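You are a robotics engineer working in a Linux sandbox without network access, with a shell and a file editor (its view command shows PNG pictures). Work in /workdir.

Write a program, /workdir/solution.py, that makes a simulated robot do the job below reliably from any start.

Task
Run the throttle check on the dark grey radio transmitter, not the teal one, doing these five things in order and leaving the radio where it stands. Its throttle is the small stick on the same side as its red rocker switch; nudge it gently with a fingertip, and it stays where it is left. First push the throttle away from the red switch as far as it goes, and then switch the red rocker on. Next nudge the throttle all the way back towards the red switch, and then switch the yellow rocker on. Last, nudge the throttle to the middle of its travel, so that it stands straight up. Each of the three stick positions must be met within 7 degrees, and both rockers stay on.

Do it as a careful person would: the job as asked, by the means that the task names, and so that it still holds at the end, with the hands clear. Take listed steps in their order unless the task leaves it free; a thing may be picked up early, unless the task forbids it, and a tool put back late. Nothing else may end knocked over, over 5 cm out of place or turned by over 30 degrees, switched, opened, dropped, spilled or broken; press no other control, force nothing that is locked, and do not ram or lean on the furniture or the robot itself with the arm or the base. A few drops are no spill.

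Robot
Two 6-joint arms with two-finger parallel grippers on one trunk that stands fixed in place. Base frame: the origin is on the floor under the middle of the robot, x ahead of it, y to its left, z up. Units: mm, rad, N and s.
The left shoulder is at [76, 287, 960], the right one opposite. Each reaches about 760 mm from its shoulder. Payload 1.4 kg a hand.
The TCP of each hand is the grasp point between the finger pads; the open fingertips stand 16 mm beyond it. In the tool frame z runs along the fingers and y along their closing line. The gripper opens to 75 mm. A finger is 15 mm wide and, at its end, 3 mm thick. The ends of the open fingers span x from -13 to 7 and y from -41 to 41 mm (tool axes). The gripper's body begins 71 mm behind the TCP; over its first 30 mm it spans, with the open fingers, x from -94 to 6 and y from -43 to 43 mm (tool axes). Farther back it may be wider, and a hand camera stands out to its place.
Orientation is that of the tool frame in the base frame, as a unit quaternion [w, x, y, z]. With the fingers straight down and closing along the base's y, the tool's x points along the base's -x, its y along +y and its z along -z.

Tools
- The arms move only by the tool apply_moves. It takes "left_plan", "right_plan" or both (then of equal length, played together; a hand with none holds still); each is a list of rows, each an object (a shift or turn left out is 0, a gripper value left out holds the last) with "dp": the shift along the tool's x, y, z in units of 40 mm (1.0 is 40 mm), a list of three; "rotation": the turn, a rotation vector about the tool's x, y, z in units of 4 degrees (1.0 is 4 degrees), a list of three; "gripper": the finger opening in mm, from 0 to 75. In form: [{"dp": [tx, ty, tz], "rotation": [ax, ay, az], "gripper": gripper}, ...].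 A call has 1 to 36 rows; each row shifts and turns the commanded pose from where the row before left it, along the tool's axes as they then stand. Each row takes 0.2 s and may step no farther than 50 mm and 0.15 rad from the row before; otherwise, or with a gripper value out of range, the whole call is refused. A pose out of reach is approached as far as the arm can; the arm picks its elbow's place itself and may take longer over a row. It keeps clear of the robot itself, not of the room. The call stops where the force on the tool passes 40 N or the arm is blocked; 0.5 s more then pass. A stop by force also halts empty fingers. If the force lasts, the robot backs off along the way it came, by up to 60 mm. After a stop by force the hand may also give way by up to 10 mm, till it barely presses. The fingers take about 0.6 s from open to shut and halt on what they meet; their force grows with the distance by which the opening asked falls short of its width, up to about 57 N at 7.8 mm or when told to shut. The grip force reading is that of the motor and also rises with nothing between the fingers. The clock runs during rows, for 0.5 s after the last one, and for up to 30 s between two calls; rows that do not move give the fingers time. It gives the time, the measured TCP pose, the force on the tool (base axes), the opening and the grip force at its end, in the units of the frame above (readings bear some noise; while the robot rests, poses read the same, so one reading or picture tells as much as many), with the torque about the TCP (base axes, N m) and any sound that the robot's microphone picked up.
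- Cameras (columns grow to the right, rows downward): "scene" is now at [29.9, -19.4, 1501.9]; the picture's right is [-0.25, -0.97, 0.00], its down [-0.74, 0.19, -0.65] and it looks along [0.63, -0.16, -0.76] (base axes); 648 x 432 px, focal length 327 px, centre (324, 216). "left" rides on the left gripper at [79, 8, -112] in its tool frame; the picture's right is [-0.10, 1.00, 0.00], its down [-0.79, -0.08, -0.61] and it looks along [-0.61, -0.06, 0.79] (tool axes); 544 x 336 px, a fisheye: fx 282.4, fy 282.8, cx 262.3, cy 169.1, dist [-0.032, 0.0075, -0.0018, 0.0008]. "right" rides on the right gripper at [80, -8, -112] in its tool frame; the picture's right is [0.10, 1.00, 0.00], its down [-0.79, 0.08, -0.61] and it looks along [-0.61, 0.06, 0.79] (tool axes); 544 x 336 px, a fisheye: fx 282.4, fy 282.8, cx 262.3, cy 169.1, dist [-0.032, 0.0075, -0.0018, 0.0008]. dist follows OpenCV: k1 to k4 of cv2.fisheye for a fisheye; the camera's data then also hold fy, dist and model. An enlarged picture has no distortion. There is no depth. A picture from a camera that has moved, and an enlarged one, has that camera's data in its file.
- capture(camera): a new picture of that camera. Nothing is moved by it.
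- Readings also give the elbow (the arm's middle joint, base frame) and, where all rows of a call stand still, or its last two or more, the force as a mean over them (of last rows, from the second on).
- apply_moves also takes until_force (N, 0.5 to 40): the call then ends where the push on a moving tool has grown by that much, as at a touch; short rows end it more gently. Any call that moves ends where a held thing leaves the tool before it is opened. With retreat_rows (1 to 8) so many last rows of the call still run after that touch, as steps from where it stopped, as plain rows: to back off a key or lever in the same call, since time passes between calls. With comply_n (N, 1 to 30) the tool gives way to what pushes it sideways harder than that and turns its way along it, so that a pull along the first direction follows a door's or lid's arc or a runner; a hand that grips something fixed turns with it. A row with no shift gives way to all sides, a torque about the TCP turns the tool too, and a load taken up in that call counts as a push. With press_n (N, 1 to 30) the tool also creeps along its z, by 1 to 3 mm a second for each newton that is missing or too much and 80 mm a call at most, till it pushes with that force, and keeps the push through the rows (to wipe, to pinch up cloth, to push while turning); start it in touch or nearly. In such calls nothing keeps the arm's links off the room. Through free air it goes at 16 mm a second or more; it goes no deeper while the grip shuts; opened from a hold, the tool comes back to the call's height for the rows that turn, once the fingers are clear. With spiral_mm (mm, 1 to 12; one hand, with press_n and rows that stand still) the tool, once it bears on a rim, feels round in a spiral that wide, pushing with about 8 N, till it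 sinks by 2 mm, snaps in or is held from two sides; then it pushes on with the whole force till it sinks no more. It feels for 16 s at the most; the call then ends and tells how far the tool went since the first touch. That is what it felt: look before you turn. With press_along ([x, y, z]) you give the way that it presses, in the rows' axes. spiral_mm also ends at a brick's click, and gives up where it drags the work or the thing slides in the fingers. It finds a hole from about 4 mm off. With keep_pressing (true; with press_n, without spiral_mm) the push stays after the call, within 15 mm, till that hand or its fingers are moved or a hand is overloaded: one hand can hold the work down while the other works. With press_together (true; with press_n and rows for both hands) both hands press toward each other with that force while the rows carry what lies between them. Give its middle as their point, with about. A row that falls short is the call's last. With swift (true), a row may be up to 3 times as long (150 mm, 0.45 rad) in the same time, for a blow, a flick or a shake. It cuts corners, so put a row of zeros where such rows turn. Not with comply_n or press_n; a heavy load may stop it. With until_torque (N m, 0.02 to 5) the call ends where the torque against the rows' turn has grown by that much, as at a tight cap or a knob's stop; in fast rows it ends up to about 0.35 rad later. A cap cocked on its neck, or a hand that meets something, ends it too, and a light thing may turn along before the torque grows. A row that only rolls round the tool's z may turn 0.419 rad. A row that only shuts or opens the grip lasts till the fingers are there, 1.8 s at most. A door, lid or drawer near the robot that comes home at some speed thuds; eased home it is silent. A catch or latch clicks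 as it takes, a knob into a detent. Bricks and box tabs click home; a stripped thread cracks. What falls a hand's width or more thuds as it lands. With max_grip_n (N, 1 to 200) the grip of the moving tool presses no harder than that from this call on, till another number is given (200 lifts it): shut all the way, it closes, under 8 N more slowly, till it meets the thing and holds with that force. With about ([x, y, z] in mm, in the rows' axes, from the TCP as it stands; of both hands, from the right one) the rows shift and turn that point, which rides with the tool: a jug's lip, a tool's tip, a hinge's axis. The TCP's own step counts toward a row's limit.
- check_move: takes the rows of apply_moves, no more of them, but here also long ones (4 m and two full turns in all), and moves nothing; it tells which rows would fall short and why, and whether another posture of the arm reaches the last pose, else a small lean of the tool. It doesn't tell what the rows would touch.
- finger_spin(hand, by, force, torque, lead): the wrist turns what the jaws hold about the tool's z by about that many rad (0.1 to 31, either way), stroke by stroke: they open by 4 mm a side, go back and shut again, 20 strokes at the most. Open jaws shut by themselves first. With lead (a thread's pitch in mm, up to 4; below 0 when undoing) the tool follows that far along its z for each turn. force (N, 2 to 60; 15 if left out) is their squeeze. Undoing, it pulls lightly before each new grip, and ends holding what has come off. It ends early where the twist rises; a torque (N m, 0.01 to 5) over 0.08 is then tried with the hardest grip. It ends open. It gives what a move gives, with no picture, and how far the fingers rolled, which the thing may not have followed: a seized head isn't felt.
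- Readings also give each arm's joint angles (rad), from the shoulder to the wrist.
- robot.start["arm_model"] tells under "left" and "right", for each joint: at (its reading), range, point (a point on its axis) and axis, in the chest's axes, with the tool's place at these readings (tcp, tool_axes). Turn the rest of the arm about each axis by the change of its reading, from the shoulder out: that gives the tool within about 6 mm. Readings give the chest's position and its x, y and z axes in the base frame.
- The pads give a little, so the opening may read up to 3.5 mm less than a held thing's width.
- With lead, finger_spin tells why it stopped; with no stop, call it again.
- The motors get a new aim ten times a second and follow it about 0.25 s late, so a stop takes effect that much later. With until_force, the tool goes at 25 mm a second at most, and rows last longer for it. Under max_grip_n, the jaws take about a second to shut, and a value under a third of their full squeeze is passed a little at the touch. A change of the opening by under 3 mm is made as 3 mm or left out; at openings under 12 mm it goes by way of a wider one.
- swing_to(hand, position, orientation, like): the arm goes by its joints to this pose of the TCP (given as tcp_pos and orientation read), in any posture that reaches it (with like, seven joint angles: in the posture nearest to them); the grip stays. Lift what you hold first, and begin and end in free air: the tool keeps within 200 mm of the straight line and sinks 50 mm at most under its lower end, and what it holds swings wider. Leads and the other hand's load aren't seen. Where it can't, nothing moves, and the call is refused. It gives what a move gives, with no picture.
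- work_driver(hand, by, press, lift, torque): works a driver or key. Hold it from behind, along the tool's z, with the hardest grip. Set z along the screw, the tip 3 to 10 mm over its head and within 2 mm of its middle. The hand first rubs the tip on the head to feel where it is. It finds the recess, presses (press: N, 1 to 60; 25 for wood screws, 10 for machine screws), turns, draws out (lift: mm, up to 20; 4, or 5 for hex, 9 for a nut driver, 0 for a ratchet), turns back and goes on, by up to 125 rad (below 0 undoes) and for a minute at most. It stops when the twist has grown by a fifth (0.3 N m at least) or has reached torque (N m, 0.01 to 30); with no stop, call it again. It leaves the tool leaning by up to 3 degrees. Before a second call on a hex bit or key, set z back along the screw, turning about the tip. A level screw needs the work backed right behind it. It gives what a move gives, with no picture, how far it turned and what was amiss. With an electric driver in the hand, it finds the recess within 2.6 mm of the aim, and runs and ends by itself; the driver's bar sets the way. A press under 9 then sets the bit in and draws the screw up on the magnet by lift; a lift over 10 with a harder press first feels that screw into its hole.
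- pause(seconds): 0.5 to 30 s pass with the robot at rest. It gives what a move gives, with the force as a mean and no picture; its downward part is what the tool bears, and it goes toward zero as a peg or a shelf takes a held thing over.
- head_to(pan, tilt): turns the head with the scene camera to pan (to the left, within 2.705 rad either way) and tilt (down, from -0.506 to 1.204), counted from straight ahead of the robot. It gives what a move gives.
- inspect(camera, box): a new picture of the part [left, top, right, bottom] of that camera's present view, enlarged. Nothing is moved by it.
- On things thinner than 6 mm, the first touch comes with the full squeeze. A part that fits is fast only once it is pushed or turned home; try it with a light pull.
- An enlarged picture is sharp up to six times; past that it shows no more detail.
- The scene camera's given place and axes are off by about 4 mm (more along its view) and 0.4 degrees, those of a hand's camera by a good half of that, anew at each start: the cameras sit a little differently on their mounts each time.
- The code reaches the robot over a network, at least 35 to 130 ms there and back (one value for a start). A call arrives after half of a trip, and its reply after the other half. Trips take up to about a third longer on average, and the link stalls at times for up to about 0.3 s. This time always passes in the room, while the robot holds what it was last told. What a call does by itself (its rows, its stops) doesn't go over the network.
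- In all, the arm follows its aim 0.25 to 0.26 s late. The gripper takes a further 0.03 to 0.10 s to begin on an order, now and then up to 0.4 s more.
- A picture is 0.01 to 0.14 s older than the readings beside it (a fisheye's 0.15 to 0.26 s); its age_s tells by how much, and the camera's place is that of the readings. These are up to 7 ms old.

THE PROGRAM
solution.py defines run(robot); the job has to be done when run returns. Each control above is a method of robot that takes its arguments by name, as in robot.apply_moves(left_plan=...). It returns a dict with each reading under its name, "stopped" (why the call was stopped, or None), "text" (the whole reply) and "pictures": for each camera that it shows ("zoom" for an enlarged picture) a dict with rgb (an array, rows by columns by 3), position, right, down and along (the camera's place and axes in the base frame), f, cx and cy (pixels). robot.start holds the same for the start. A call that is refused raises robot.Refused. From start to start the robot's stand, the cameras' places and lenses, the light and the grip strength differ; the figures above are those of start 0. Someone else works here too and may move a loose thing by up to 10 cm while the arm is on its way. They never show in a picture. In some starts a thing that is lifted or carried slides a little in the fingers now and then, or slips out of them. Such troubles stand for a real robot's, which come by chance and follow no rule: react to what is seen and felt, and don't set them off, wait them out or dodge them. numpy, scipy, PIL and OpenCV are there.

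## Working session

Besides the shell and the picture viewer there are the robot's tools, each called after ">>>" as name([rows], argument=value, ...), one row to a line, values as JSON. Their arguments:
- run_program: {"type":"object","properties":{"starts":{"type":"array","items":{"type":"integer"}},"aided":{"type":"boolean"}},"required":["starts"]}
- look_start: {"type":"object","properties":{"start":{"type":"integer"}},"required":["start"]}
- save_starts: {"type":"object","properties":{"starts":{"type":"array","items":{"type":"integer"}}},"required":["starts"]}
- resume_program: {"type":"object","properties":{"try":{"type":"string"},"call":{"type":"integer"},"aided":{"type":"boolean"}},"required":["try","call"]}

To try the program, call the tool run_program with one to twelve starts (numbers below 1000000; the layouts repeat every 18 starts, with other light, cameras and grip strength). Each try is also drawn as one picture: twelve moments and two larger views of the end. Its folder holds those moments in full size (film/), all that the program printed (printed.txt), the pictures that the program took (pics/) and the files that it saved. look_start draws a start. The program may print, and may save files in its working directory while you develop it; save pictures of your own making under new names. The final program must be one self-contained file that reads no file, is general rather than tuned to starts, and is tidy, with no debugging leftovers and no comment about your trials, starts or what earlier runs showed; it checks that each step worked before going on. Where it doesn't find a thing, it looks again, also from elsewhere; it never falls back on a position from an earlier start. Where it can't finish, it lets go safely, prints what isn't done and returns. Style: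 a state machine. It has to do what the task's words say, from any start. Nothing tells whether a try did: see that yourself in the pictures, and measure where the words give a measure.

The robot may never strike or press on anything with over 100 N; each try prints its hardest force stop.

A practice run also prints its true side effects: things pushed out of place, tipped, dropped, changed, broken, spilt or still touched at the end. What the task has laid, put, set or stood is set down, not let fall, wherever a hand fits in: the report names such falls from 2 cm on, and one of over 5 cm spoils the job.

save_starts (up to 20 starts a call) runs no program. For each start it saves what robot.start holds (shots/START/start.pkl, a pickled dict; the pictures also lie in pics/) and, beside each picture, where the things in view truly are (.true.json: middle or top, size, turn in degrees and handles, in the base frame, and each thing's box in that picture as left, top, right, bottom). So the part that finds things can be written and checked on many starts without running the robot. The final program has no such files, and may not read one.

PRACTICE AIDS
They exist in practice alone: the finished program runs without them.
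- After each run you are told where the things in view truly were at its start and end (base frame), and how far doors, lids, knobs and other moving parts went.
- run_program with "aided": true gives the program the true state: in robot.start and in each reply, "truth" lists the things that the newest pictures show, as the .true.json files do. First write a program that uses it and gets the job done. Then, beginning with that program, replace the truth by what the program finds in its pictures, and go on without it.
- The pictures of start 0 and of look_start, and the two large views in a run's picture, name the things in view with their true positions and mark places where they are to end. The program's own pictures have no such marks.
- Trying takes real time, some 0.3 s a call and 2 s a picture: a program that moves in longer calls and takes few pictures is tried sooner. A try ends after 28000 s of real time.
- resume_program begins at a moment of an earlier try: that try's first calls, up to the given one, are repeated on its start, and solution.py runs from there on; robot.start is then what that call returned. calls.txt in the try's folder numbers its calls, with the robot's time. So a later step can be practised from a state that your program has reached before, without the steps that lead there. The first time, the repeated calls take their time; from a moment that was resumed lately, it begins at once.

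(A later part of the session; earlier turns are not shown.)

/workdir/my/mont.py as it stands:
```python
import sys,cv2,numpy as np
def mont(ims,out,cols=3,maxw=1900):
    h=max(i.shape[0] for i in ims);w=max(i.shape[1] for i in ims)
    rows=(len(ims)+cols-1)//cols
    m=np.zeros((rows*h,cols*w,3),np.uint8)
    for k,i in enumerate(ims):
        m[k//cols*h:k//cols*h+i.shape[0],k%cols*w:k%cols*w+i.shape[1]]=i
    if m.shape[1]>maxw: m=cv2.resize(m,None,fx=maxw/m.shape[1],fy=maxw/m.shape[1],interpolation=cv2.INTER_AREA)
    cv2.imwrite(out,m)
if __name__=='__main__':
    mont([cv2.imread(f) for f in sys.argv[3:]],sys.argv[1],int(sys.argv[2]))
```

```bash
cd /workdir; cat my/sol.py
```

```text
"""Throttle check on the dark grey radio transmitter, as a state machine.

The head camera finds the radio. The shut fingers of one hand then serve as a
fingertip, steered by that hand's camera: each picture gives the pose of the
radio's face, and with it the fingertip's place on the radio and the angles of
the stick and the rockers.

Face frame: the origin lies on the top face midway between the two sticks, x
leads away from the rockers and z up. Lengths are in mm, the angles of the
controls in degrees and those of the joints in rad.
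"""
import itertools
from enum import Enum, auto

import cv2
import numpy as np
from scipy import ndimage
from scipy.optimize import least_squares
from scipy.spatial.transform import Rotation

# The radio's build, in the face frame.
STICK_Y, STICK_PIVOT_Z, STICK_TRAVEL = 45.0, -8.0, 26.0
SHAFT_RADIUS, KNOB_RADIUS, KNOB_SPAN = 2.0, 4.8, (26.0, 38.5)
CAP_RADIUS, CAP_HEIGHT = 3.9, 39.3
RING_INNER, RING_OUTER, RING_Z = 18.66, 22.88, 1.4
ROCKER_X, ROCKER_Y, ROCKER_PIVOT_Z, ROCKER_TOP_Z = -50.0, 52.0, 4.0, 7.5
BUTTON = np.array([4.0, 0.0, 4.0])
DISPLAY = (-60.1, -43.9, 25.1, 1.2)  # from x, to x, half width, height
PANEL = (-76.0, 32.0, 68.0, 0.0)

# The shut fingers, in the tool frame.
TIP = np.array([0.5, 0.0, 16.0])  # middle of their flat end
TIP_CORNER = np.array([6.0, 0.0, 16.0])  # the corner that the hand camera sees
TIP_HALF_WIDTH, TIP_HALF_THICKNESS = 5.5, 2.2
TIP_TAPER, TIP_FLARE = 0.16, 1.0  # growth of half thickness and of width per mm
CORNER_OUTSET = 1.6  # from a finger's pad to its corner

# The arms.
JOINTS = [0, 1, 3, 4, 5, 6]  # the readings that belong to real joints
FINE_JOINTS = [1, 4, 5]  # shoulder lift, wrist swing and wrist roll
FRICTION_LAG = np.array([3.5, 13.5, 8.0, 5.5, 5.0, 4.0]) * 1e-3
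STIFFNESS = np.array([80.0, 80.0, 80.0, 10.0, 10.0, 10.0]) * 1e3  # N mm / rad
JOINT_MARGIN = np.array([0.2, 0.2, 0.65, 0.2, 0.2, 0.22])
FINGERS_DOWN = np.diag([-1.0, 1.0, -1.0])
PARK = {"left": (260.0, 300.0, 1016.0), "right": (260.0, -300.0, 1016.0)}

# Looking and working.
HEAD_VIEWS = [(0.0, 0.98), (0.45, 0.9), (-0.45, 0.9), (0.0, 0.7)]
HAND_BOX = [130, 0, 390, 260]
HOVER_Z = 58.0
PRESS_LEVER = 8.0
PRESS_FORCES = (8.0, 15.0, 23.0, 30.0)
STICK_TOLERANCE = 3.5
MAX_SETBACKS = 6


class Setback(Exception):
    """A step cannot go on before the hands are cleared and the radio is found anew."""


# ---------------------------------------------------------------- geometry

def turn(axis, degrees):
    return Rotation.from_euler(axis, degrees, degrees=True).as_matrix()


def to_rotvec(matrix):
    return Rotation.from_matrix(matrix).as_rotvec()


def from_rotvec(vector):
    return Rotation.from_rotvec(vector).as_matrix()


def circle(count):
    """Unit vectors spread round the z axis."""
    angles = (np.arange(count) + 0.5) * 2 * np.pi / count
    return np.column_stack([np.cos(angles), np.sin(angles), np.zeros(count)])


class Pose:
    """A rigid transform; calling it maps points."""

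    def __init__(self, rot, pos):
        self.rot, self.pos = np.asarray(rot, float), np.asarray(pos, float)

    def __call__(self, points):
        return np.asarray(points, float) @ self.rot.T + self.pos

    def __matmul__(self, other):
        return Pose(self.rot @ other.rot, self(other.pos))

    def inverse(self):
        return Pose(self.rot.T, -self.rot.T @ self.pos)


def stick_pose(y, angle):
    """The stick at this y of the face, leaning away from the rockers by angle."""
    return Pose(turn("y", angle), [0.0, y, STICK_PIVOT_Z])


def stick_surface():
    shaft = [circle(16) * SHAFT_RADIUS + [0, 0, h] for h in np.arange(10.0, KNOB_SPAN[0])]
    knob = [circle(16) * KNOB_RADIUS + [0, 0, h] for h in np.linspace(*KNOB_SPAN, 16)]
    return np.vstack(shaft + knob)


def face_edges():
    """Points on the face's fixed edges, each with the direction to its brighter side."""
    points, normals = [], []
    for y in (STICK_Y, -STICK_Y):
        for radius, bright in ((RING_OUTER, -1), (RING_INNER, 1)):
            points.extend(circle(40) * radius + [0, y, RING_Z])
            normals.extend(circle(40) * bright)
    for near, far, half_width, z in (DISPLAY, PANEL):
        middle, half_length = (near + far) / 2, (far - near) / 2
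        for side, t in itertools.product((1, -1), np.linspace(-0.85, 0.85, 14)):
            points += [(middle + side * half_length, t * half_width, z),
                       (middle + t * half_length, side * half_width, z)]
            normals += [(-side, 0, 0), (0, -side, 0)]
    return np.array(points, float), np.array(normals, float)


STICK_SURFACE = stick_surface()
EDGE_POINTS, EDGE_NORMALS = face_edges()


def touch_x(stick, tip_rot, tip_y, tip_z, way):
    """The x at which a fingertip moving along way * x first meets the stick, or None."""
    xs = way * np.arange(-45.0, 30.0, 0.1)
    local = (stick(STICK_SURFACE) - [0.0, tip_y, tip_z]) @ tip_rot
    local = local - xs[:, None, None] * tip_rot[0]
    behind = -local[..., 2]
    hits = ((behind > 0)
            & (np.abs(local[..., 1]) < TIP_HALF_THICKNESS + TIP_TAPER * behind)
            & (local[..., 0] < TIP_HALF_WIDTH)
            & (local[..., 0] > -TIP_HALF_WIDTH - TIP_FLARE * behind)).any(axis=1)
    return xs[hits.argmax()] if hits.any() else None


def stroke_z(angle, way):
    """The fingertip's height: it rises with the knob's leading rim, so as not to wedge it."""
    lean = np.radians(max(0.0, 7.0 - way * angle))
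    return KNOB_SPAN[1] * np.cos(lean) + STICK_PIVOT_Z - 10.0


# ------------------------------------------------------------------ vision

class Picture:
    """A picture without distortion, with its camera's pose as the robot reads it."""

    def __init__(self, data):
        self.rgb = np.ascontiguousarray(data["rgb"], dtype=np.uint8)
        axes = np.column_stack([data["right"], data["down"], data["along"]])
        self.pose = Pose(from_rotvec(to_rotvec(axes)), data["position"])
        self.f, self.centre = data["f"], np.array([data["cx"], data["cy"]])
        self.grey = self.rgb.astype(np.float32).mean(axis=2)
        self.log_grey = np.log(cv2.GaussianBlur(self.grey, (0, 0), 0.8) + 8.0)

    def project(self, points):
        local = self.pose.inverse()(points)
        return self.centre + self.f * local[..., :2] / local[..., 2:]

    def ray(self, pixel):
        return self.pose.rot @ np.append((pixel - self.centre) / self.f, 1.0)

    def colours(self, points):
        pixels = self.project(points)
        return np.stack([sample(self.rgb[..., k], pixels) for k in range(3)], axis=-1)


def sample(image, pixels):
    """Interpolated values, NaN outside the image."""
    return ndimage.map_coordinates(image, [pixels[..., 1], pixels[..., 0]],
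                                   output=float, order=1, cval=np.nan)


def colour_spots(picture, least_area):
    """The middles of the red, yellow and blue patches, largest first."""
    hue, saturation, value = cv2.split(cv2.cvtColor(picture.rgb, cv2.COLOR_RGB2HSV))
    masks = {"red": ((hue < 9) | (hue > 168)) & (saturation > 95) & (value > 70),
             "yellow": (hue > 15) & (hue < 38) & (saturation > 70) & (value > 90),
             "blue": (hue > 100) & (hue < 122) & (saturation > 70) & (value > 80)}
    spots = {}
    for name, mask in masks.items():
        _, _, stats, middles = cv2.connectedComponentsWithStats(mask.astype(np.uint8))
        areas = stats[1:, cv2.CC_STAT_AREA]
        spots[name] = [middles[1 + k] for k in np.argsort(-areas) if areas[k] >= least_area]
    return spots


def level_pose(picture, pixels, points):
    """The level face pose that shows two points of the face at two pixels, or None."""
    rays = np.array([picture.ray(pixel) for pixel in pixels])
    if rays[:, 2].max() > -0.1:
        return None
    rays /= -rays[:, 2:]
    seen, known = rays[1] - rays[0], np.subtract(points[1], points[0])
    drop = np.linalg.norm(known) / max(np.linalg.norm(seen), 1e-6)
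    rot = turn("z", np.degrees(np.arctan2(seen[1], seen[0]) - np.arctan2(known[1], known[0])))
    return Pose(rot, picture.pose.pos + drop * rays[0] - rot @ points[0])


def face_guesses(picture, heights):
    """Face poses within a span of heights, as pairs of coloured patches suggest them."""
    spots = colour_spots(picture, 60)
    for side in (1, -1):
        places = {"red": np.array([ROCKER_X, side * ROCKER_Y, ROCKER_TOP_Z - 1]),
                  "yellow": np.array([ROCKER_X, -side * ROCKER_Y, ROCKER_TOP_Z - 1]),
                  "blue": BUTTON}
        for first, second in itertools.combinations(places, 2):
            for pixels in itertools.product(spots[first][:5], spots[second][:5]):
                guess = level_pose(picture, pixels, (places[first], places[second]))
                if guess is not None and heights[0] < guess.pos[2] < heights[1]:
                    yield guess


def match_edges(picture, face, reach):
    """Seeks the face's edges within reach (mm) of where the pose puts them.

    Gives the points found, their pixels, the edges' normals in mm per pixel, and
    how many points were in view.
    """
    pixels = picture.project(face(EDGE_POINTS))
    along = picture.project(face(EDGE_POINTS + np.cross(EDGE_NORMALS, [0, 0, 1]))) - pixels
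    across = picture.project(face(EDGE_POINTS + EDGE_NORMALS)) - pixels
    normals = along[:, ::-1] * [1, -1] / np.linalg.norm(along, axis=1, keepdims=True)
    scale = (normals * across).sum(axis=1, keepdims=True)
    normals, scale = normals * np.sign(scale), np.maximum(np.abs(scale), 0.05)
    span = int(min(reach * np.median(scale), 40)) + 3
    steps = np.arange(-span, span + 1)
    profiles = sample(picture.log_grey, pixels[:, None] + normals[:, None] * steps[:, None])
    in_view = ~np.isnan(profiles).any(axis=1)
    profiles = np.exp(np.nan_to_num(profiles))
    slopes = profiles[:, 2:] - profiles[:, :-2]
    peak = slopes[:, 1:-1].argmax(axis=1) + 1
    before, top, after = (slopes[np.arange(len(peak)), peak + k] for k in (-1, 0, 1))
    found = in_view & (top > 5) & (top > before) & (top > after)
    offset = steps[peak + 1] + 0.5 * (before - after) / np.minimum(before - 2 * top + after, -1e-6)
    pixels = pixels + normals * offset[:, None]
    return EDGE_POINTS[found], pixels[found], (normals / scale)[found], in_view.sum()


def fit_face(picture, face):
    """Refines a guessed pose on the face's edges; None where they don't bear it out."""
    def changed(change):
        return face @ Pose(from_rotvec(change[3:] / 100), change[:3])

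    def misfit(change):
        return ((picture.project(changed(change)(points)) - pixels) * normals).sum(axis=1)

    for reach in (4.0, 4.0, 3.0, 2.0, 1.0, 0.7):
        points, pixels, normals, in_view = match_edges(picture, face, reach)
        if len(points) < 80:
            return None
        fit = least_squares(misfit, np.zeros(6), loss="cauchy", f_scale=reach / 4, max_nfev=20)
        face = changed(fit.x)
    agreeing = (np.abs(fit.fun) < 0.3).sum()
    level = face.rot[2, 2] > np.cos(np.radians(14))
    return face if level and agreeing >= max(90, 0.55 * in_view) else None


def is_dark_grey(picture, face):
    patch = [(x, y, 0.0) for x in range(-36, -14, 4) for y in range(-28, 29, 4)]
    colours = picture.colours(face(patch))
    colours = colours[~np.isnan(colours[:, 0])]
    if len(colours) == 0:
        return False
    colour = np.median(colours, axis=0)
    return np.ptp(colour) < 0.3 * colour.max()


def find_face(picture, heights, expected=None):
    """The pose of the dark grey radio's face in this picture, or None."""
    for guess in itertools.chain([expected] if expected else [], face_guesses(picture, heights)):
        face = fit_face(picture, guess)
        if face is not None and is_dark_grey(picture, face):
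            return face
    return None


def red_side(picture, face):
    """The sign of the red rocker's y on the face."""
    colours = picture.colours(face([(ROCKER_X, y, ROCKER_TOP_Z) for y in (ROCKER_Y, -ROCKER_Y)]))
    greenness = colours[:, 1] / (colours[:, 0] + 1)
    return 1 if greenness[0] < greenness[1] else -1


def stick_angle(picture, face, y):
    """The stick's lean, from the bright cap on its knob; None where that isn't seen."""
    angles = np.arange(-STICK_TRAVEL - 3, STICK_TRAVEL + 3, 0.2)
    rings = np.array([circle(32) * radius + [0, 0, CAP_HEIGHT]
                      for radius in (CAP_RADIUS / 2, CAP_RADIUS - 0.45, CAP_RADIUS + 0.45)])
    points = np.array([(face @ stick_pose(y, angle))(rings) for angle in angles])
    core, inside, outside = sample(picture.log_grey, picture.project(points)).transpose(1, 0, 2)
    evidence = np.tanh((inside - outside - np.abs(inside - core)) / 0.2)
    scores = np.nan_to_num(np.maximum(evidence, -0.1)).mean(axis=1)
    best = scores.argmax()
    rival = scores[np.abs(angles - angles[best]) > 5].max()
    return angles[best] if scores[best] > max(0.25, 1.3 * rival) else None


def rocker_angle(picture, face, y):
    """The rocker's tilt (above 0 is on), from its outline; None where that is hidden."""
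    pivot = np.array([ROCKER_X, y, ROCKER_PIVOT_Z])
    gx, gy = np.mgrid[-21:21:0.125, -17:17:0.125]
    grid = np.stack([gx, gy, np.zeros_like(gx)], axis=-1)
    colours = np.nan_to_num(picture.colours(face(grid + pivot)))
    chroma = colours[..., 0] - colours[..., 2]
    ground, paint = np.percentile(chroma, [40, 90])
    if paint - ground < 25:
        return None
    labels, _ = ndimage.label(chroma > (ground + paint) / 2)
    patch = labels == 1 + np.bincount(labels.ravel())[1:].argmax()
    directions = circle(24).T
    extents = (grid[patch] @ directions).max(axis=0)
    eye = face.inverse()(picture.pose.pos) - pivot
    core = np.array(list(itertools.product((-11.6, 11.6), (-6.1, 6.1), (0.6, 1.65))))
    angles = np.arange(-12.0, 12.1, 0.5)
    misfits = []
    for angle in angles:
        sight = core @ turn("y", -angle).T - eye
        outline = eye - sight * eye[2] / sight[:, 2:]
        misfits.append(np.std((outline @ directions).max(axis=0) - extents))
    return angles[np.argmin(misfits)] if min(misfits) < 0.3 else None


def finger_corner(picture, pixel):
    """The top corner of an open finger near this pixel; None unless it stands out cleanly."""
    half, zoom = 34, 4
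    patch = cv2.getRectSubPix(picture.grey, (2 * half + 1, 2 * half + 1), tuple(map(float, pixel)))
    patch = cv2.resize(patch, None, fx=zoom, fy=zoom, interpolation=cv2.INTER_CUBIC)
    dark, bright = np.percentile(patch, [1, 65])
    labels, count = ndimage.label(patch < (dark + bright) / 2)
    on_bottom = np.bincount(labels[-1], minlength=count + 1)[1:]
    if bright < 1.6 * dark or not on_bottom.any():
        return None
    rows, columns = np.nonzero(labels == 1 + on_bottom.argmax())
    top = rows.min()
    width = (rows == top + 6 * zoom).sum() / zoom
    if top == 0 or not 8 < width < 22:
        return None
    end = rows < top + 4 * zoom
    corner = np.array([columns[end].mean(), rows[end].mean() - 2 * zoom])
< truncated lines 346-507 >
...tip = None  # the fingertip's pose in the face frame

    def snap(self):
        return Picture(self.robot.inspect(camera=self.arm.name, box=HAND_BOX)["pictures"]["zoom"])

    def calibrate(self, goal):
        """On the way to goal, finds where the fingertip lies before the camera."""
        self.arm.grip(75)
        start, errors = self.arm.joints, []
        for share in (0.6, 0.7, 0.8, 0.9, 0.5, 0.4, 0.3, 0.2, 0.1):
            self.arm.move(start + share * (goal - start), 35)
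            picture, tool = self.snap(), self.arm.tool
            error = mount_error(picture, tool, self.arm.gap)
            if error is None:
                continue
            alike = [other for other in errors if np.linalg.norm(other - error) < 1.5]
            if alike:
                tip = Pose(np.eye(3), TIP + np.mean([error, *alike], axis=0))
                self.tip_in_camera = picture.pose.inverse() @ tool @ tip
                return
            errors.append(error)
        raise Setback(f"the {self.arm.name} fingertips are not clearly seen")

    def arrive(self, radio, stance, place):
        """Brings the fingertip through free air to a place well above the face."""
        self.radio, self.stance = radio, stance
        goal = self.arm.solve_tip(stance, radio(place), 0.0)
        if self.tip_in_camera is None:
            self.calibrate(goal)
        self.arm.grip(0)
        self.at_work, self.face = True, None
        self.arm.move(goal, 25)
        self.look()

    def look(self):
        """Finds the face, and the fingertip on it, in a new picture."""
        height = self.radio.pos[2]
        for _ in range(2):
            picture = self.snap()
            face = find_face(picture, (height - 60, height + 60), self.face)
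            if face is not None:
                break
        else:
            raise Setback("the hand camera does not see the radio")
        tip = face.inverse() @ picture.pose @ self.tip_in_camera
        before, leeway = (self.face, 12.0) if self.face else (self.radio, 35.0)
        jump = np.linalg.norm(face(tip.pos) - before(tip.pos))
        twist = np.degrees(to_rotvec(face.rot @ self.radio.rot.T)[2])
        if jump > leeway or abs(twist) > 12:
            raise Setback("the radio has been moved")
        self.picture, self.face, self.tip = picture, face, tip

    def step(self, offset, row_mm=6.0):
        """Shifts the fingertip by offset (face axes), by the wrist if it is small, and looks."""
        offset = self.radio.rot @ offset
        goal = self.arm.fine_goal(offset)
        strayed = np.linalg.norm(to_rotvec(self.arm.forward(goal)[0].rot @ self.stance.T))
        within = np.all(goal > self.arm.low + 0.04) and np.all(goal < self.arm.high - 0.04)
        if np.abs(offset).max() < 7 and strayed < 0.22 and within:
            self.arm.move(goal, 2.0)
        else:
            self.arm.shift(offset, self.stance, row_mm)
        self.look()

    def sweep(self, place, row_mm):
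        """Carries the fingertip to a place on the face with the whole arm, and looks."""
        self.arm.shift(self.radio.rot @ (place - self.tip.pos), self.stance, row_mm)
        self.look()

    def settle(self, place, tolerance):
        """Steers the fingertip till it is seen within tolerance (x, y, z) of a place."""
        for _ in range(10):
            error = place - self.tip.pos
            if np.all(np.abs(error) <= tolerance):
                return
            if abs(error[2]) <= tolerance[2] and np.abs(error).max() < 7:
                error[2] = 0.0
            self.step(error)
        raise Setback("the fingertip does not settle in its place")

    def withdraw(self):
        """Lifts the hand off the radio and parks it out of the head camera's way."""
        if self.at_work:
            self.at_work = False
            rise = max(0.0, self.radio.pos[2] + HOVER_Z - self.arm.tool(TIP)[2])
            above = self.arm.solve_tip(self.stance, self.arm.tool(TIP) + [0, 0, rise], 0.0)
            if rise > 10 and above is not None:
                self.arm.move(above, 12)
        if np.abs(self.arm.joints - self.arm.parked).max() > 0.05:
            self.arm.move(self.arm.parked, 35)


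# ----------------------------------------------------------- state machine

class State(Enum):
    SURVEY = auto()
    THROTTLE_AWAY = auto()
    RED_ON = auto()
    THROTTLE_BACK = auto()
    YELLOW_ON = auto()
    THROTTLE_MIDDLE = auto()
    FINAL_CHECK = auto()
    GIVE_UP = auto()
    END = auto()


STEPS = {State.THROTTLE_AWAY: "throttle pushed away from the red switch",
         State.RED_ON: "red rocker switched on",
         State.THROTTLE_BACK: "throttle nudged back towards the red switch",
         State.YELLOW_ON: "yellow rocker switched on",
         State.THROTTLE_MIDDLE: "throttle nudged to the middle",
         State.FINAL_CHECK: "last look with the hands clear"}


class ThrottleCheck:
    def __init__(self, robot):
        self.robot = robot
        self.fingers = [Finger(robot, name) for name in PARK]
        self.radio = self.side = self.overview = None
        self.to_do = list(STEPS)
        self.setbacks = 0

    def run(self):
        handlers = {State.SURVEY: self.survey,
                    State.THROTTLE_AWAY: lambda: self.set_throttle(STICK_TRAVEL),
                    State.RED_ON: lambda: self.switch_on(self.side * ROCKER_Y),
                    State.THROTTLE_BACK: lambda: self.set_throttle(-STICK_TRAVEL),
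                    State.YELLOW_ON: lambda: self.switch_on(-self.side * ROCKER_Y),
                    State.THROTTLE_MIDDLE: lambda: self.set_throttle(0.0),
                    State.FINAL_CHECK: self.final_check,
                    State.GIVE_UP: self.give_up}
        state = State.SURVEY
        while state is not State.END:
            try:
                state = handlers[state]()
            except (Setback, self.robot.Refused) as trouble:
                print(f"{state.name}: {trouble}")
                self.setbacks += 1
                state = State.SURVEY if self.setbacks <= MAX_SETBACKS else State.GIVE_UP

    def step_done(self, angle):
        print(f"done: {STEPS[self.to_do.pop(0)]} ({angle:+.1f} degrees)")
        return self.to_do[0] if self.to_do else State.END

    def survey(self):
        """Parks both hands and finds the dark grey radio with the head camera."""
        for finger in self.fingers:
            finger.withdraw()
        for pan, tilt in HEAD_VIEWS:
            self.robot.head_to(pan=pan, tilt=tilt)
            for picture in self.close_ups():
                face = find_face(picture, (500, 1000))
                if face is not None:
                    heading = np.degrees(np.arctan2(face.rot[1, 0], face.rot[0, 0]))
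                    self.radio = Pose(turn("z", heading), face.pos)
                    self.side, self.overview = red_side(picture, face), (picture, face)
                    return self.to_do[0]
        raise Setback("the dark grey radio is not in sight")

    def close_ups(self):
        """Enlarged pictures of each place where a red and a yellow patch lie side by side."""
        def enlarged(middle, width):
            half = size * min(width / size[0], 1.0) / 2
            middle = np.clip(middle, half, size - half)
            box = [int(round(edge)) for edge in (*(middle - half), *(middle + half))]
            return Picture(self.robot.inspect(camera="scene", box=box)["pictures"]["zoom"])

        wide = Picture(self.robot.capture(camera="scene")["pictures"]["scene"])
        size = np.array(wide.grey.shape[::-1], float)
        rockers = np.array([(ROCKER_X, y, ROCKER_TOP_Z) for y in (ROCKER_Y, -ROCKER_Y)])
        for closer in (False, True):
            view = enlarged(size / 2, size[0] / 2) if closer else wide
            spots = colour_spots(view, 5)
            guesses = [level_pose(view, pair, rockers)
                       for pair in itertools.product(spots["red"], spots["yellow"])]
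            guesses = [guess for guess in guesses if guess is not None
                       and 600 < guess.pos[2] < 950 and np.linalg.norm(guess.pos[:2]) < 950]
            guesses.sort(key=lambda guess: (not is_dark_grey(view, guess), abs(guess.pos[1])))
            for guess in guesses[:5]:
                ends = wide.project(guess(rockers))
                yield enlarged(ends.mean(axis=0), 3.4 * np.linalg.norm(ends[0] - ends[1]))

    def take_stance(self, y, places, best_sideways, best_forward):
        """Brings a fingertip to places[0], leaning as near to the best as reaches all places.

        The fingers close along the face's x, so that their flat sides face the way
        the stick travels, and the camera looks across the face.
        """
        options = []
        for side, sideways, forward, skew in itertools.product(
                (1, -1), (best_sideways, 5), range(-40, 50, 5), range(-30, 31, 10)):
            across_face = side * y < 0
            if across_face and sideways > 5:
                continue
            cost = (abs(forward - best_forward) + 0.7 * abs(sideways - best_sideways)
                    + skew ** 2 / 40 + 20 * across_face)
            options.append((cost, side, sideways, forward, skew))
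        for _, side, sideways, forward, skew in sorted(options):
            stance = (self.radio.rot @ turn("y", -forward) @ turn("x", -side * sideways)
                      @ turn("z", side * (90 + skew)) @ FINGERS_DOWN)
            for finger in self.fingers:
                if all(finger.arm.solve_tip(stance, self.radio(place), JOINT_MARGIN) is not None
                       for place in places):
                    for other in self.fingers:
                        if other is not finger:
                            other.withdraw()
                    finger.arrive(self.radio, stance, places[0])
                    return finger
        raise Setback("the radio is out of reach")

    @staticmethod
    def read_control(finger, reader, x, y):
        """Reads a control's angle from above, from elsewhere if the fingers hide it."""
        outward = -np.sign(finger.tip.rot[1, 0])
        for dx, dy in ((0, 15), (-20, 30), (20, 30), (0, 45)):
            place = np.array([x + dx, y + outward * dy, HOVER_Z])
            if np.abs(place - finger.tip.pos).max() > 10:
                finger.sweep(place, 12)
            angle = reader(finger.picture, finger.face, y)
            if angle is not None:
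                return angle
        raise Setback("the control cannot be made out")

    def set_throttle(self, goal):
        y = self.side * STICK_Y
        places = [(0, y + 15 * self.side, HOVER_Z), (30, y, 45), (-30, y, 45), (-30, y, 15)]
        finger = self.take_stance(y, places, 20, -5 if goal < 0 else 10)
        angle = self.read_control(finger, stick_angle, 0, y)
        for _ in range(4):
            if abs(angle - goal) > STICK_TOLERANCE:
                self.nudge(finger, y, angle, goal)
                angle = self.read_control(finger, stick_angle, 0, y)
        if abs(angle - goal) > STICK_TOLERANCE:
            raise Setback(f"the throttle stands at {angle:.0f} degrees instead of {goal:.0f}")
        return self.step_done(angle)

    @staticmethod
    def nudge(finger, y, angle, goal):
        """Lowers the fingertip beside the knob, eases the stick to goal and lifts off."""
        def meets(lean, tip_y, tip_z):
            return touch_x(stick_pose(y, lean), finger.tip.rot, tip_y, tip_z, way)

        way = np.sign(goal - angle)
        lane = y + 3.0 * finger.tip.rot[1, 0]
        low = stroke_z(angle, way)
        beside = [meets(angle, lane, z) for z in np.arange(low - 3, 34, 2.0)]
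        x = way * (min(way * touch for touch in beside if touch is not None) - 7.0)
        finger.settle(np.array([x, lane, 42.0]), (2.0, 2.5, 4.0))
        finger.sweep(np.array([x, lane, 26.0]), 5)
        finger.settle(np.array([x, lane, low]), (3.0, 2.5, 2.5))

        slip = 0.0  # how much farther the fingertip has to go than its shape suggests
        for _ in range(20):
            tip = finger.tip.pos
            end = meets(goal, tip[1], tip[2])
            if end is None or abs(tip[1] - lane) > 6:
                break
            left = way * (end - tip[0]) + slip
            if left > 6.5:
                stride = min(7.0, left - 4.0)
                height = stroke_z(angle + way * 1.5 * stride, way)
                finger.sweep(np.array([tip[0] + way * stride, lane, height]), 2.5)
            elif left > -2.0:
                finger.step(np.array([way * np.clip(left, 0.7, 3.0), 0.0, 0.0]), 2.0)
            else:
                break
            seen = stick_angle(finger.picture, finger.face, y)
            if seen is None:
                if way * (end - finger.tip.pos[0]) + slip < 0.5:
                    break
                continue
            touch = meets(seen, *finger.tip.pos[1:])
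            if way * (seen - angle) > 0.9 and touch is not None:
                slip = np.clip(way * (finger.tip.pos[0] - touch), -3.0, 3.0)
            angle = seen
            if way * (goal - angle) < 0.7:
                break

        finger.step(np.array([-way * 4.0, 0.0, 0.0]), 2.0)
        finger.sweep(np.array([finger.tip.pos[0] - way * 3.0, lane, 48.0]), 8)

    def switch_on(self, y):
        """Presses the rocker's marked end, harder each time, till it is seen to be on."""
        above = np.array([ROCKER_X - PRESS_LEVER, y, ROCKER_TOP_Z + 4.5])
        hover = np.array([above[0], y + 15 * np.sign(y), HOVER_Z])
        finger = self.take_stance(y, [hover, above], -5, 0)
        angle = self.read_control(finger, rocker_angle, above[0], y)
        for force in PRESS_FORCES:
            if angle < 2:
                finger.settle(above + [0, 0, 8], (3.0, 3.0, 4.0))
                finger.settle(above, (0.8, 1.5, 1.8))
                finger.arm.press(finger.tip.pos[2] - ROCKER_TOP_Z, force)
                finger.arm.shift(np.array([0.0, 0.0, 35.0]), finger.stance, 8)
                finger.look()
                angle = self.read_control(finger, rocker_angle, above[0], y)
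        if angle < 2:
            raise Setback("the rocker is still off")
        return self.step_done(angle)

    def final_check(self):
        """With the hands parked, makes sure that the throttle still stands upright."""
        self.survey()
        angle = stick_angle(*self.overview, self.side * STICK_Y)
        if angle is None or abs(angle) > STICK_TOLERANCE + 1.5:
            self.to_do.insert(0, State.THROTTLE_MIDDLE)
            raise Setback("the throttle is not seen upright")
        return self.step_done(angle)

    def give_up(self):
        for finger in self.fingers:
            try:
                finger.withdraw()
            except (Setback, self.robot.Refused) as trouble:
                print(f"the {finger.arm.name} hand is not parked: {trouble}")
        print("not done: " + "; ".join(STEPS[state] for state in self.to_do))
        return State.END


def run(robot):
    ThrottleCheck(robot).run()
```

```bash
cd /workdir; cat my/dev.py; echo ------; cat my/rep.py; echo -----; cat my/show.py; echo ----; tail -90 solution.py; ls runs my
```

```text
# ---- practice wrapper
import pickle as _pk
_LOG=[]
class _Rec:
    def __init__(s,r): s._r=r;s.start=r.start;s.Refused=r.Refused
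    def __getattr__(s,n):
        def f(**k):
            o=getattr(s._r,n)(**k);_LOG.append((n,k,o));return o
        return f
_look=Finger.look
def _l(s):
    _look(s);_LOG.append(('look',s.arm.name,dict(face=(s.face.rot,s.face.pos),tip=(s.tip.rot,s.tip.pos))))
Finger.look=_l
_cmd=Arm.command
_F={}
def _c(s,aims,gripper=None):
    import sys
    q0=s.joints;r=_cmd(s,aims,gripper);who=sys._getframe(1).f_code.co_name+'/'+sys._getframe(2).f_code.co_name
    _LOG.append(('cmd',s.name,dict(who=who,q0=q0,q=s.joints,aim=aims[-1],bias=s.bias.copy(),goal=sys._getframe(1).f_locals.get('goal'),J=s.forward(s.joints)[1])))
    if who.startswith('press') and PRESSLOOK: _F[s.name].look()
    return r
Arm.command=_c
PRESSLOOK=True
def run(robot):
    try:
        t=ThrottleCheck(_Rec(robot));_F.update({f.arm.name:f for f in t.fingers});t.run()
    finally: _pk.dump(_LOG,open('log.pkl','wb'))
------
import sys,pickle
from sol import *
np.set_printoptions(precision=1,suppress=True,linewidth=200)
def truth(o,name,near):
    T=o.get('truth') or []
    T=T['things'] if isinstance(T,dict) else T
    T=[t for t in T if t['name']==name and np.linalg.norm(np.array(t['centre'])-near)<130]
    return T[0]['now'] if T else None
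f=lambda v:'  -  ' if v is None else '%5.1f'%v
if __name__=='__main__':
  L=pickle.load(open(sys.argv[1]+'/log.pkl','rb'));s=''
  for i,(n,k,o) in enumerate(L):
    if n=='inspect': pic=o
    if n=='apply_moves': mv=o
    if n=='cmd':
        s=o['who']
        if o['goal'] is not None: s+=' miss '+str(o['J'][:3]@(o['q']-o['goal']))
        if s.startswith('press'): s+=' F%s tau%s aim-q%s %s'%(mv[k+'_force'],(o['J'].T@np.r_[np.array(mv[k+'_force'])/1e3,mv[k+'_moment']]).round(2).tolist(),((o['aim']-o['q'])*1e3).round(),[l for l in mv['text'].split('\n') if 'sound' in l or 'heard' in l or 'click' in l])
    if n=='look':
        P=Picture(pic['pictures']['zoom']);F=Pose(*o['face']);tip=o['tip'][1]
        if tip[0]>-45: m='stick '+f(stick_angle(P,F,45))+f(truth(pic,'radio throttle stick',F.pos))
        else: m='rock  '+f(rocker_angle(P,F,52*np.sign(tip[1])))+f(truth(pic,'radio power switch' if tip[1]>0 else 'radio arm switch',F.pos))
        print(i,k[0],tip,m,s)
-----
import sys,pickle
from mont import mont
L=pickle.load(open(sys.argv[1]+'/log.pkl','rb'))
ims=[]
for i in map(int,sys.argv[3:]):
    while L[i][0] not in('inspect','capture'): i-=1
    ims.append(list(L[i][2]['pictures'].values())[0]['rgb'][:432,:,::-1])
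mont(ims,'/workdir/my/m.png',int(sys.argv[2]),1650)
----
        angle = self.read_control(finger, rocker_angle, above[0], y)
        for force in PRESS_FORCES:
            if angle < 2:
                finger.settle(above + [0, 0, 8], (3.0, 3.0, 4.0))
                finger.settle(above, (0.8, 1.5, 1.8))
                finger.arm.press(finger.tip.pos[2] - ROCKER_TOP_Z, force)
                finger.arm.shift(np.array([0.0, 0.0, 35.0]), finger.stance, 8)
                finger.look()
                angle = self.read_control(finger, rocker_angle, above[0], y)
        if angle < 2:
            raise Setback("the rocker is still off")
        return self.step_done(angle)

    def final_check(self):
        """With the hands parked, makes sure that the throttle still stands upright."""
        self.survey()
        angle = stick_angle(*self.overview, self.side * STICK_Y)
        if angle is None or abs(angle) > STICK_TOLERANCE + 1.5:
            self.to_do.insert(0, State.THROTTLE_MIDDLE)
            raise Setback("the throttle is not seen upright")
        return self.step_done(angle)

    def give_up(self):
        for finger in self.fingers:
            try:
                finger.withdraw()
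            except (Setback, self.robot.Refused) as trouble:
                print(f"the {finger.arm.name} hand is not parked: {trouble}")
        print("not done: " + "; ".join(STEPS[state] for state in self.to_do))
        return State.END


def run(robot):
    ThrottleCheck(robot).run()


# ---- practice wrapper
import pickle as _pk
_LOG=[]
class _Rec:
    def __init__(s,r): s._r=r;s.start=r.start;s.Refused=r.Refused
    def __getattr__(s,n):
        def f(**k):
            o=getattr(s._r,n)(**k);_LOG.append((n,k,o));return o
        return f
_look=Finger.look
def _l(s):
    _look(s);_LOG.append(('look',s.arm.name,dict(face=(s.face.rot,s.face.pos),tip=(s.tip.rot,s.tip.pos))))
Finger.look=_l
_cmd=Arm.command
_F={}
def _c(s,aims,gripper=None):
    import sys
    q0=s.joints;r=_cmd(s,aims,gripper);who=sys._getframe(1).f_code.co_name+'/'+sys._getframe(2).f_code.co_name
    _LOG.append(('cmd',s.name,dict(who=who,q0=q0,q=s.joints,aim=aims[-1],bias=s.bias.copy(),goal=sys._getframe(1).f_locals.get('goal'),J=s.forward(s.joints)[1])))
    if who.startswith('press') and PRESSLOOK: _F[s.name].look()
    return r
Arm.command=_c
PRESSLOOK=True
def run(robot):
    try:
        t=ThrottleCheck(_Rec(robot));_F.update({f.arm.name:f for f in t.fingers});t.run()
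    finally: _pk.dump(_LOG,open('log.pkl','wb'))
def _exp(t):
    t.survey();L,R=t.fingers
    st=t.radio.rot@turn('y',-20)@turn('x',25)@turn('z',-80)@FINGERS_DOWN
    R.arrive(t.radio,st,np.array([-24,-75,58.]))
    R.settle(np.array([-24,-67,20.]),(3,3,4));R.settle(np.array([-24,-65,8.]),(1.5,1.5,2))
    a=R.arm;travel=a.fine_goal(np.array([0,0,-(R.tip.pos[2]-2.5)]))-a.joints
    base=a.joints+travel+a.bias;Jt=a.tip_jacobian()
    a.command(a.ramp(a.aim,base+np.sign(travel)*FRICTION_LAG,4));R.look()
    def press(F):
        bend=Jt.T@[0,0,-F]/STIFFNESS
        a.command(a.ramp(a.aim,base+bend+np.clip(bend,-FRICTION_LAG,FRICTION_LAG),8))
    for F in (4,8,14): press(F)
    st=t.radio.rot@turn('y',-10)@turn('x',-20)@turn('z',80)@FINGERS_DOWN
    L.arrive(t.radio,st,np.array([0,60,58.]))
    L.settle(np.array([-24,42,42.]),(2,2.5,4));L.sweep(np.array([-24,42,26.]),5);L.settle(np.array([-22,42,18.]),(3,2.5,2.5))
    b=L.arm;idx=[1,3,4]
    def press_push(d):
        dq=np.zeros(6);dq[idx]=np.linalg.solve(b.tip_jacobian()[:,idx],d)
        b.command(b.ramp(b.aim,b.aim+dq,2))
    for i in range(16):
        e=np.array([0,42,19])-L.tip.pos
        press_push([4,.4*e[1],.4*e[2]])
        s=stick_angle(L.picture,L.face,45)
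        if s and s>24.5: break
    b.command(b.ramp(b.aim,b.joints,4));L.look()
    L.withdraw();press(0);R.withdraw()
ThrottleCheck.run=_exp
my:
arm1.py
ba.pkl
ba.py
dev.py
fr.py
fr2.py
kin.py
knob.py
lash.py
lib0.py
m.png
mont.py
rect.py
rep.py
scenes0.png
scenes1.png
scenes2.png
show.py
sol.py
tips.py
vis0.py

runs:
002_start1
003_start0
004_start0
005_start1
005_start2
005_start3
005_start4
005_start5
005_start6
006_start0
007_start0
```

```bash
cd /workdir; sed -n 344,510p my/sol.py
```

```text
    corner = np.array([columns[end].mean(), rows[end].mean() - 2 * zoom])
    return (corner + 0.5) / zoom - 0.5 - half + pixel


def mount_error(picture, tool, gap):
    """How far the open fingers appear from their places (tool axes), or None."""
    spread = np.array([0.0, gap + 2 * CORNER_OUTSET, 0.0])
    corners = [finger_corner(picture, picture.project(tool(TIP_CORNER + k * spread)))
               for k in (0.5, -0.5)]
    if any(corner is None for corner in corners):
        return None
    rays = np.array([picture.ray(corner) for corner in corners]) @ tool.rot
    system = rays.T * [1, -1]
    depths = np.linalg.lstsq(system, spread, rcond=None)[0]
    error = tool.inverse()(picture.pose.pos) + depths @ rays / 2 - TIP_CORNER
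    sound = np.linalg.norm(system @ depths - spread) < 1.2 and np.linalg.norm(error) < 13
    return error if sound else None


# -------------------------------------------------------------------- arms

class Arm:
    """One arm, commanded joint by joint so that each joint's friction is allowed for."""

    def __init__(self, robot, name):
        self.robot, self.name = robot, name
        model = robot.start["arm_model"][name]
        chest = Pose(np.transpose(robot.start["chest axes"]), robot.start["chest position"])
        self.zero = np.array(model["at"])[JOINTS]
        self.low, self.high = np.array(model["range"])[JOINTS].T
        self.points = chest(np.array(model["point"])[JOINTS])
        self.axes = np.array(model["axis"])[JOINTS] @ chest.rot.T
        tool_rot = from_rotvec(to_rotvec(np.transpose(model["tool_axes"])))
        self.tool_at_zero = chest @ Pose(tool_rot, model["tcp"])
        self.parked = self.solve(Pose(FINGERS_DOWN, PARK[name]), self.zero)
        self.read(robot.start)
        self.aim = self.joints.copy()
        self.bias = np.zeros(6)

    def forward(self, joints):
        """The tool's pose and the Jacobian at these joint angles."""
        chain, points, axes = Pose(np.eye(3), np.zeros(3)), [], []
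        turns = from_rotvec(self.axes * (joints - self.zero)[:, None])
        for point, axis, rot in zip(self.points, self.axes, turns):
            points.append(chain(point))
            axes.append(chain.rot @ axis)
            chain = chain @ Pose(rot, point - rot @ point)
        tool = chain @ self.tool_at_zero
        return tool, np.hstack([np.cross(axes, tool.pos - np.array(points)), axes]).T

    def solve(self, goal, joints):
        """The joint angles near the given ones that put the tool at goal, or None."""
        weights = np.array([1.0, 1.0, 1.0, 200.0, 200.0, 200.0])
        for _ in range(25):
            tool, jacobian = self.forward(joints)
            error = np.append(goal.pos - tool.pos, to_rotvec(goal.rot @ tool.rot.T)) * weights
            if np.linalg.norm(error) < 0.01:
                return joints
            jacobian = jacobian * weights[:, None]
            step = np.linalg.solve(jacobian.T @ jacobian + 25 * np.eye(6), jacobian.T @ error)
            joints = joints + step / max(1.0, np.abs(step).max() / 0.5)
        return None

    def solve_tip(self, rot, tip, margin):
        """The joint angles for a fingertip pose, if they keep margin from their limits."""
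        joints = self.solve(Pose(rot, tip - rot @ TIP), self.parked)
        if joints is None or np.any(joints < self.low + margin) or np.any(joints > self.high - margin):
            return None
        return joints

    def tip_jacobian(self):
        tool, jacobian = self.forward(self.joints)
        return jacobian[:3] + np.cross(jacobian[3:].T, tool.rot @ TIP).T

    def read(self, reply):
        w, x, y, z = reply[self.name + "_orientation"]
        self.tool = Pose(Rotation.from_quat([x, y, z, w]).as_matrix(), reply[self.name + "_tcp_pos"])
        self.gap = reply[self.name + "_finger_gap"]
        rounded = np.array(reply[self.name + "_joint angles"])[JOINTS]
        exact = self.solve(self.tool, rounded)
        self.joints = rounded if exact is None else exact

    def command(self, aims, gripper=None):
        """Plays one row for each joint aim and lets the arm settle; gives why it stopped."""
        poses = [self.forward(aim)[0] for aim in [self.aim, *aims, aims[-1]]]
        steps = [before.inverse() @ after for before, after in zip(poses, poses[1:])]
        rows = [{"dp": (step.pos / 40).tolist(),
                 "rotation": (np.degrees(to_rotvec(step.rot)) / 4).tolist()} for step in steps]
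        if gripper is not None:
            rows[0]["gripper"] = gripper
        for first in range(0, len(rows), 36):
            reply = self.robot.apply_moves(**{self.name + "_plan": rows[first:first + 36]})
            self.read(reply)
            if reply["stopped"]:
                self.aim, self.bias = self.joints.copy(), np.zeros(6)
                return reply["stopped"]
        self.aim = aims[-1]
        return None

    def ramp(self, start, end, row_mm):
        """Joint aims from start to end, in rows of at most about row_mm."""
        poses = [self.forward(joints)[0] for joints in np.linspace(start, end, 9)]
        steps = [before.inverse() @ after for before, after in zip(poses, poses[1:])]
        size = max(max(np.linalg.norm(step.pos) / row_mm, np.linalg.norm(to_rotvec(step.rot)) / 0.11)
                   for step in steps)
        return list(np.linspace(start, end, int(size * len(steps)) + 2)[1:])

    def move(self, goal, row_mm):
        """Goes to these joint angles; each joint that moves first takes up its friction lag."""
        moving = np.abs(goal - self.joints) > 7e-4
        lead = self.bias + np.sign(goal - self.joints) * FRICTION_LAG
        taut = np.where(moving, self.joints + lead, self.aim)
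        end = np.where(moving, goal + lead, self.aim)
        stopped = self.command(self.ramp(self.aim, taut, 20) + self.ramp(taut, end, row_mm))
        if stopped:
            raise Setback(f"the {self.name} arm was stopped: {stopped}")
        miss = np.where(moving, goal - self.joints, 0.0)
        self.bias += miss - 0.8 * np.clip(miss, -0.012, 0.012)

    def shift(self, offset, rot, row_mm):
        """Moves the fingertip by offset (base axes) with the whole arm."""
        goal = self.solve_tip(rot, self.tool(TIP) + offset, JOINT_MARGIN / 3)
        if goal is None:
            raise Setback(f"the {self.name} arm does not reach far enough")
        self.move(goal, row_mm)

    def fine_goal(self, offset):
        """Joint angles for a small, exact shift of the fingertip: mostly by the wrist."""
        jacobian, goal = self.tip_jacobian(), self.joints.copy()
        if offset[2]:
            goal[FINE_JOINTS] += np.linalg.lstsq(jacobian[:, FINE_JOINTS], offset, rcond=None)[0]
        else:
            wrist = FINE_JOINTS[1:]
            goal[wrist] += np.linalg.lstsq(jacobian[:2, wrist], offset[:2], rcond=None)[0]
        return goal

    def press(self, gap, force):
        """Lowers the fingertip by gap, bears down with about this force and lets up again."""
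        rest = self.aim
        travel = self.fine_goal(np.array([0.0, 0.0, -gap])) - self.joints
        bend = self.tip_jacobian().T @ [0.0, 0.0, -force] / STIFFNESS
        touch = self.joints + travel + self.bias + np.sign(travel) * FRICTION_LAG
        full = self.joints + travel + self.bias + bend + np.clip(bend, -FRICTION_LAG, FRICTION_LAG)
        stopped = self.command(self.ramp(rest, touch, 4) + self.ramp(touch, full, 8))
        stopped = stopped or self.command(self.ramp(full, touch, 12))
        if stopped:
            raise Setback(f"the press was stopped: {stopped}")

    def grip(self, opening):
        if abs(self.gap - opening) > 2:
            self.command([self.aim] * 3, gripper=opening)


class Finger:
    """An arm's shut fingers as one fingertip, steered over the face by its camera."""

    def __init__(self, robot, name):
        self.robot, self.arm = robot, Arm(robot, name)
        self.tip_in_camera = None
        self.at_work = False
        self.radio = self.stance = None  # the face and the hand's rotation, base frame
        self.picture = self.face = None  # the last picture and the face as it appears there
        self.tip = None  # the fingertip's pose in the face frame

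    def snap(self):
        return Picture(self.robot.inspect(camera=self.arm.name, box=HAND_BOX)["pictures"]["zoom"])
```

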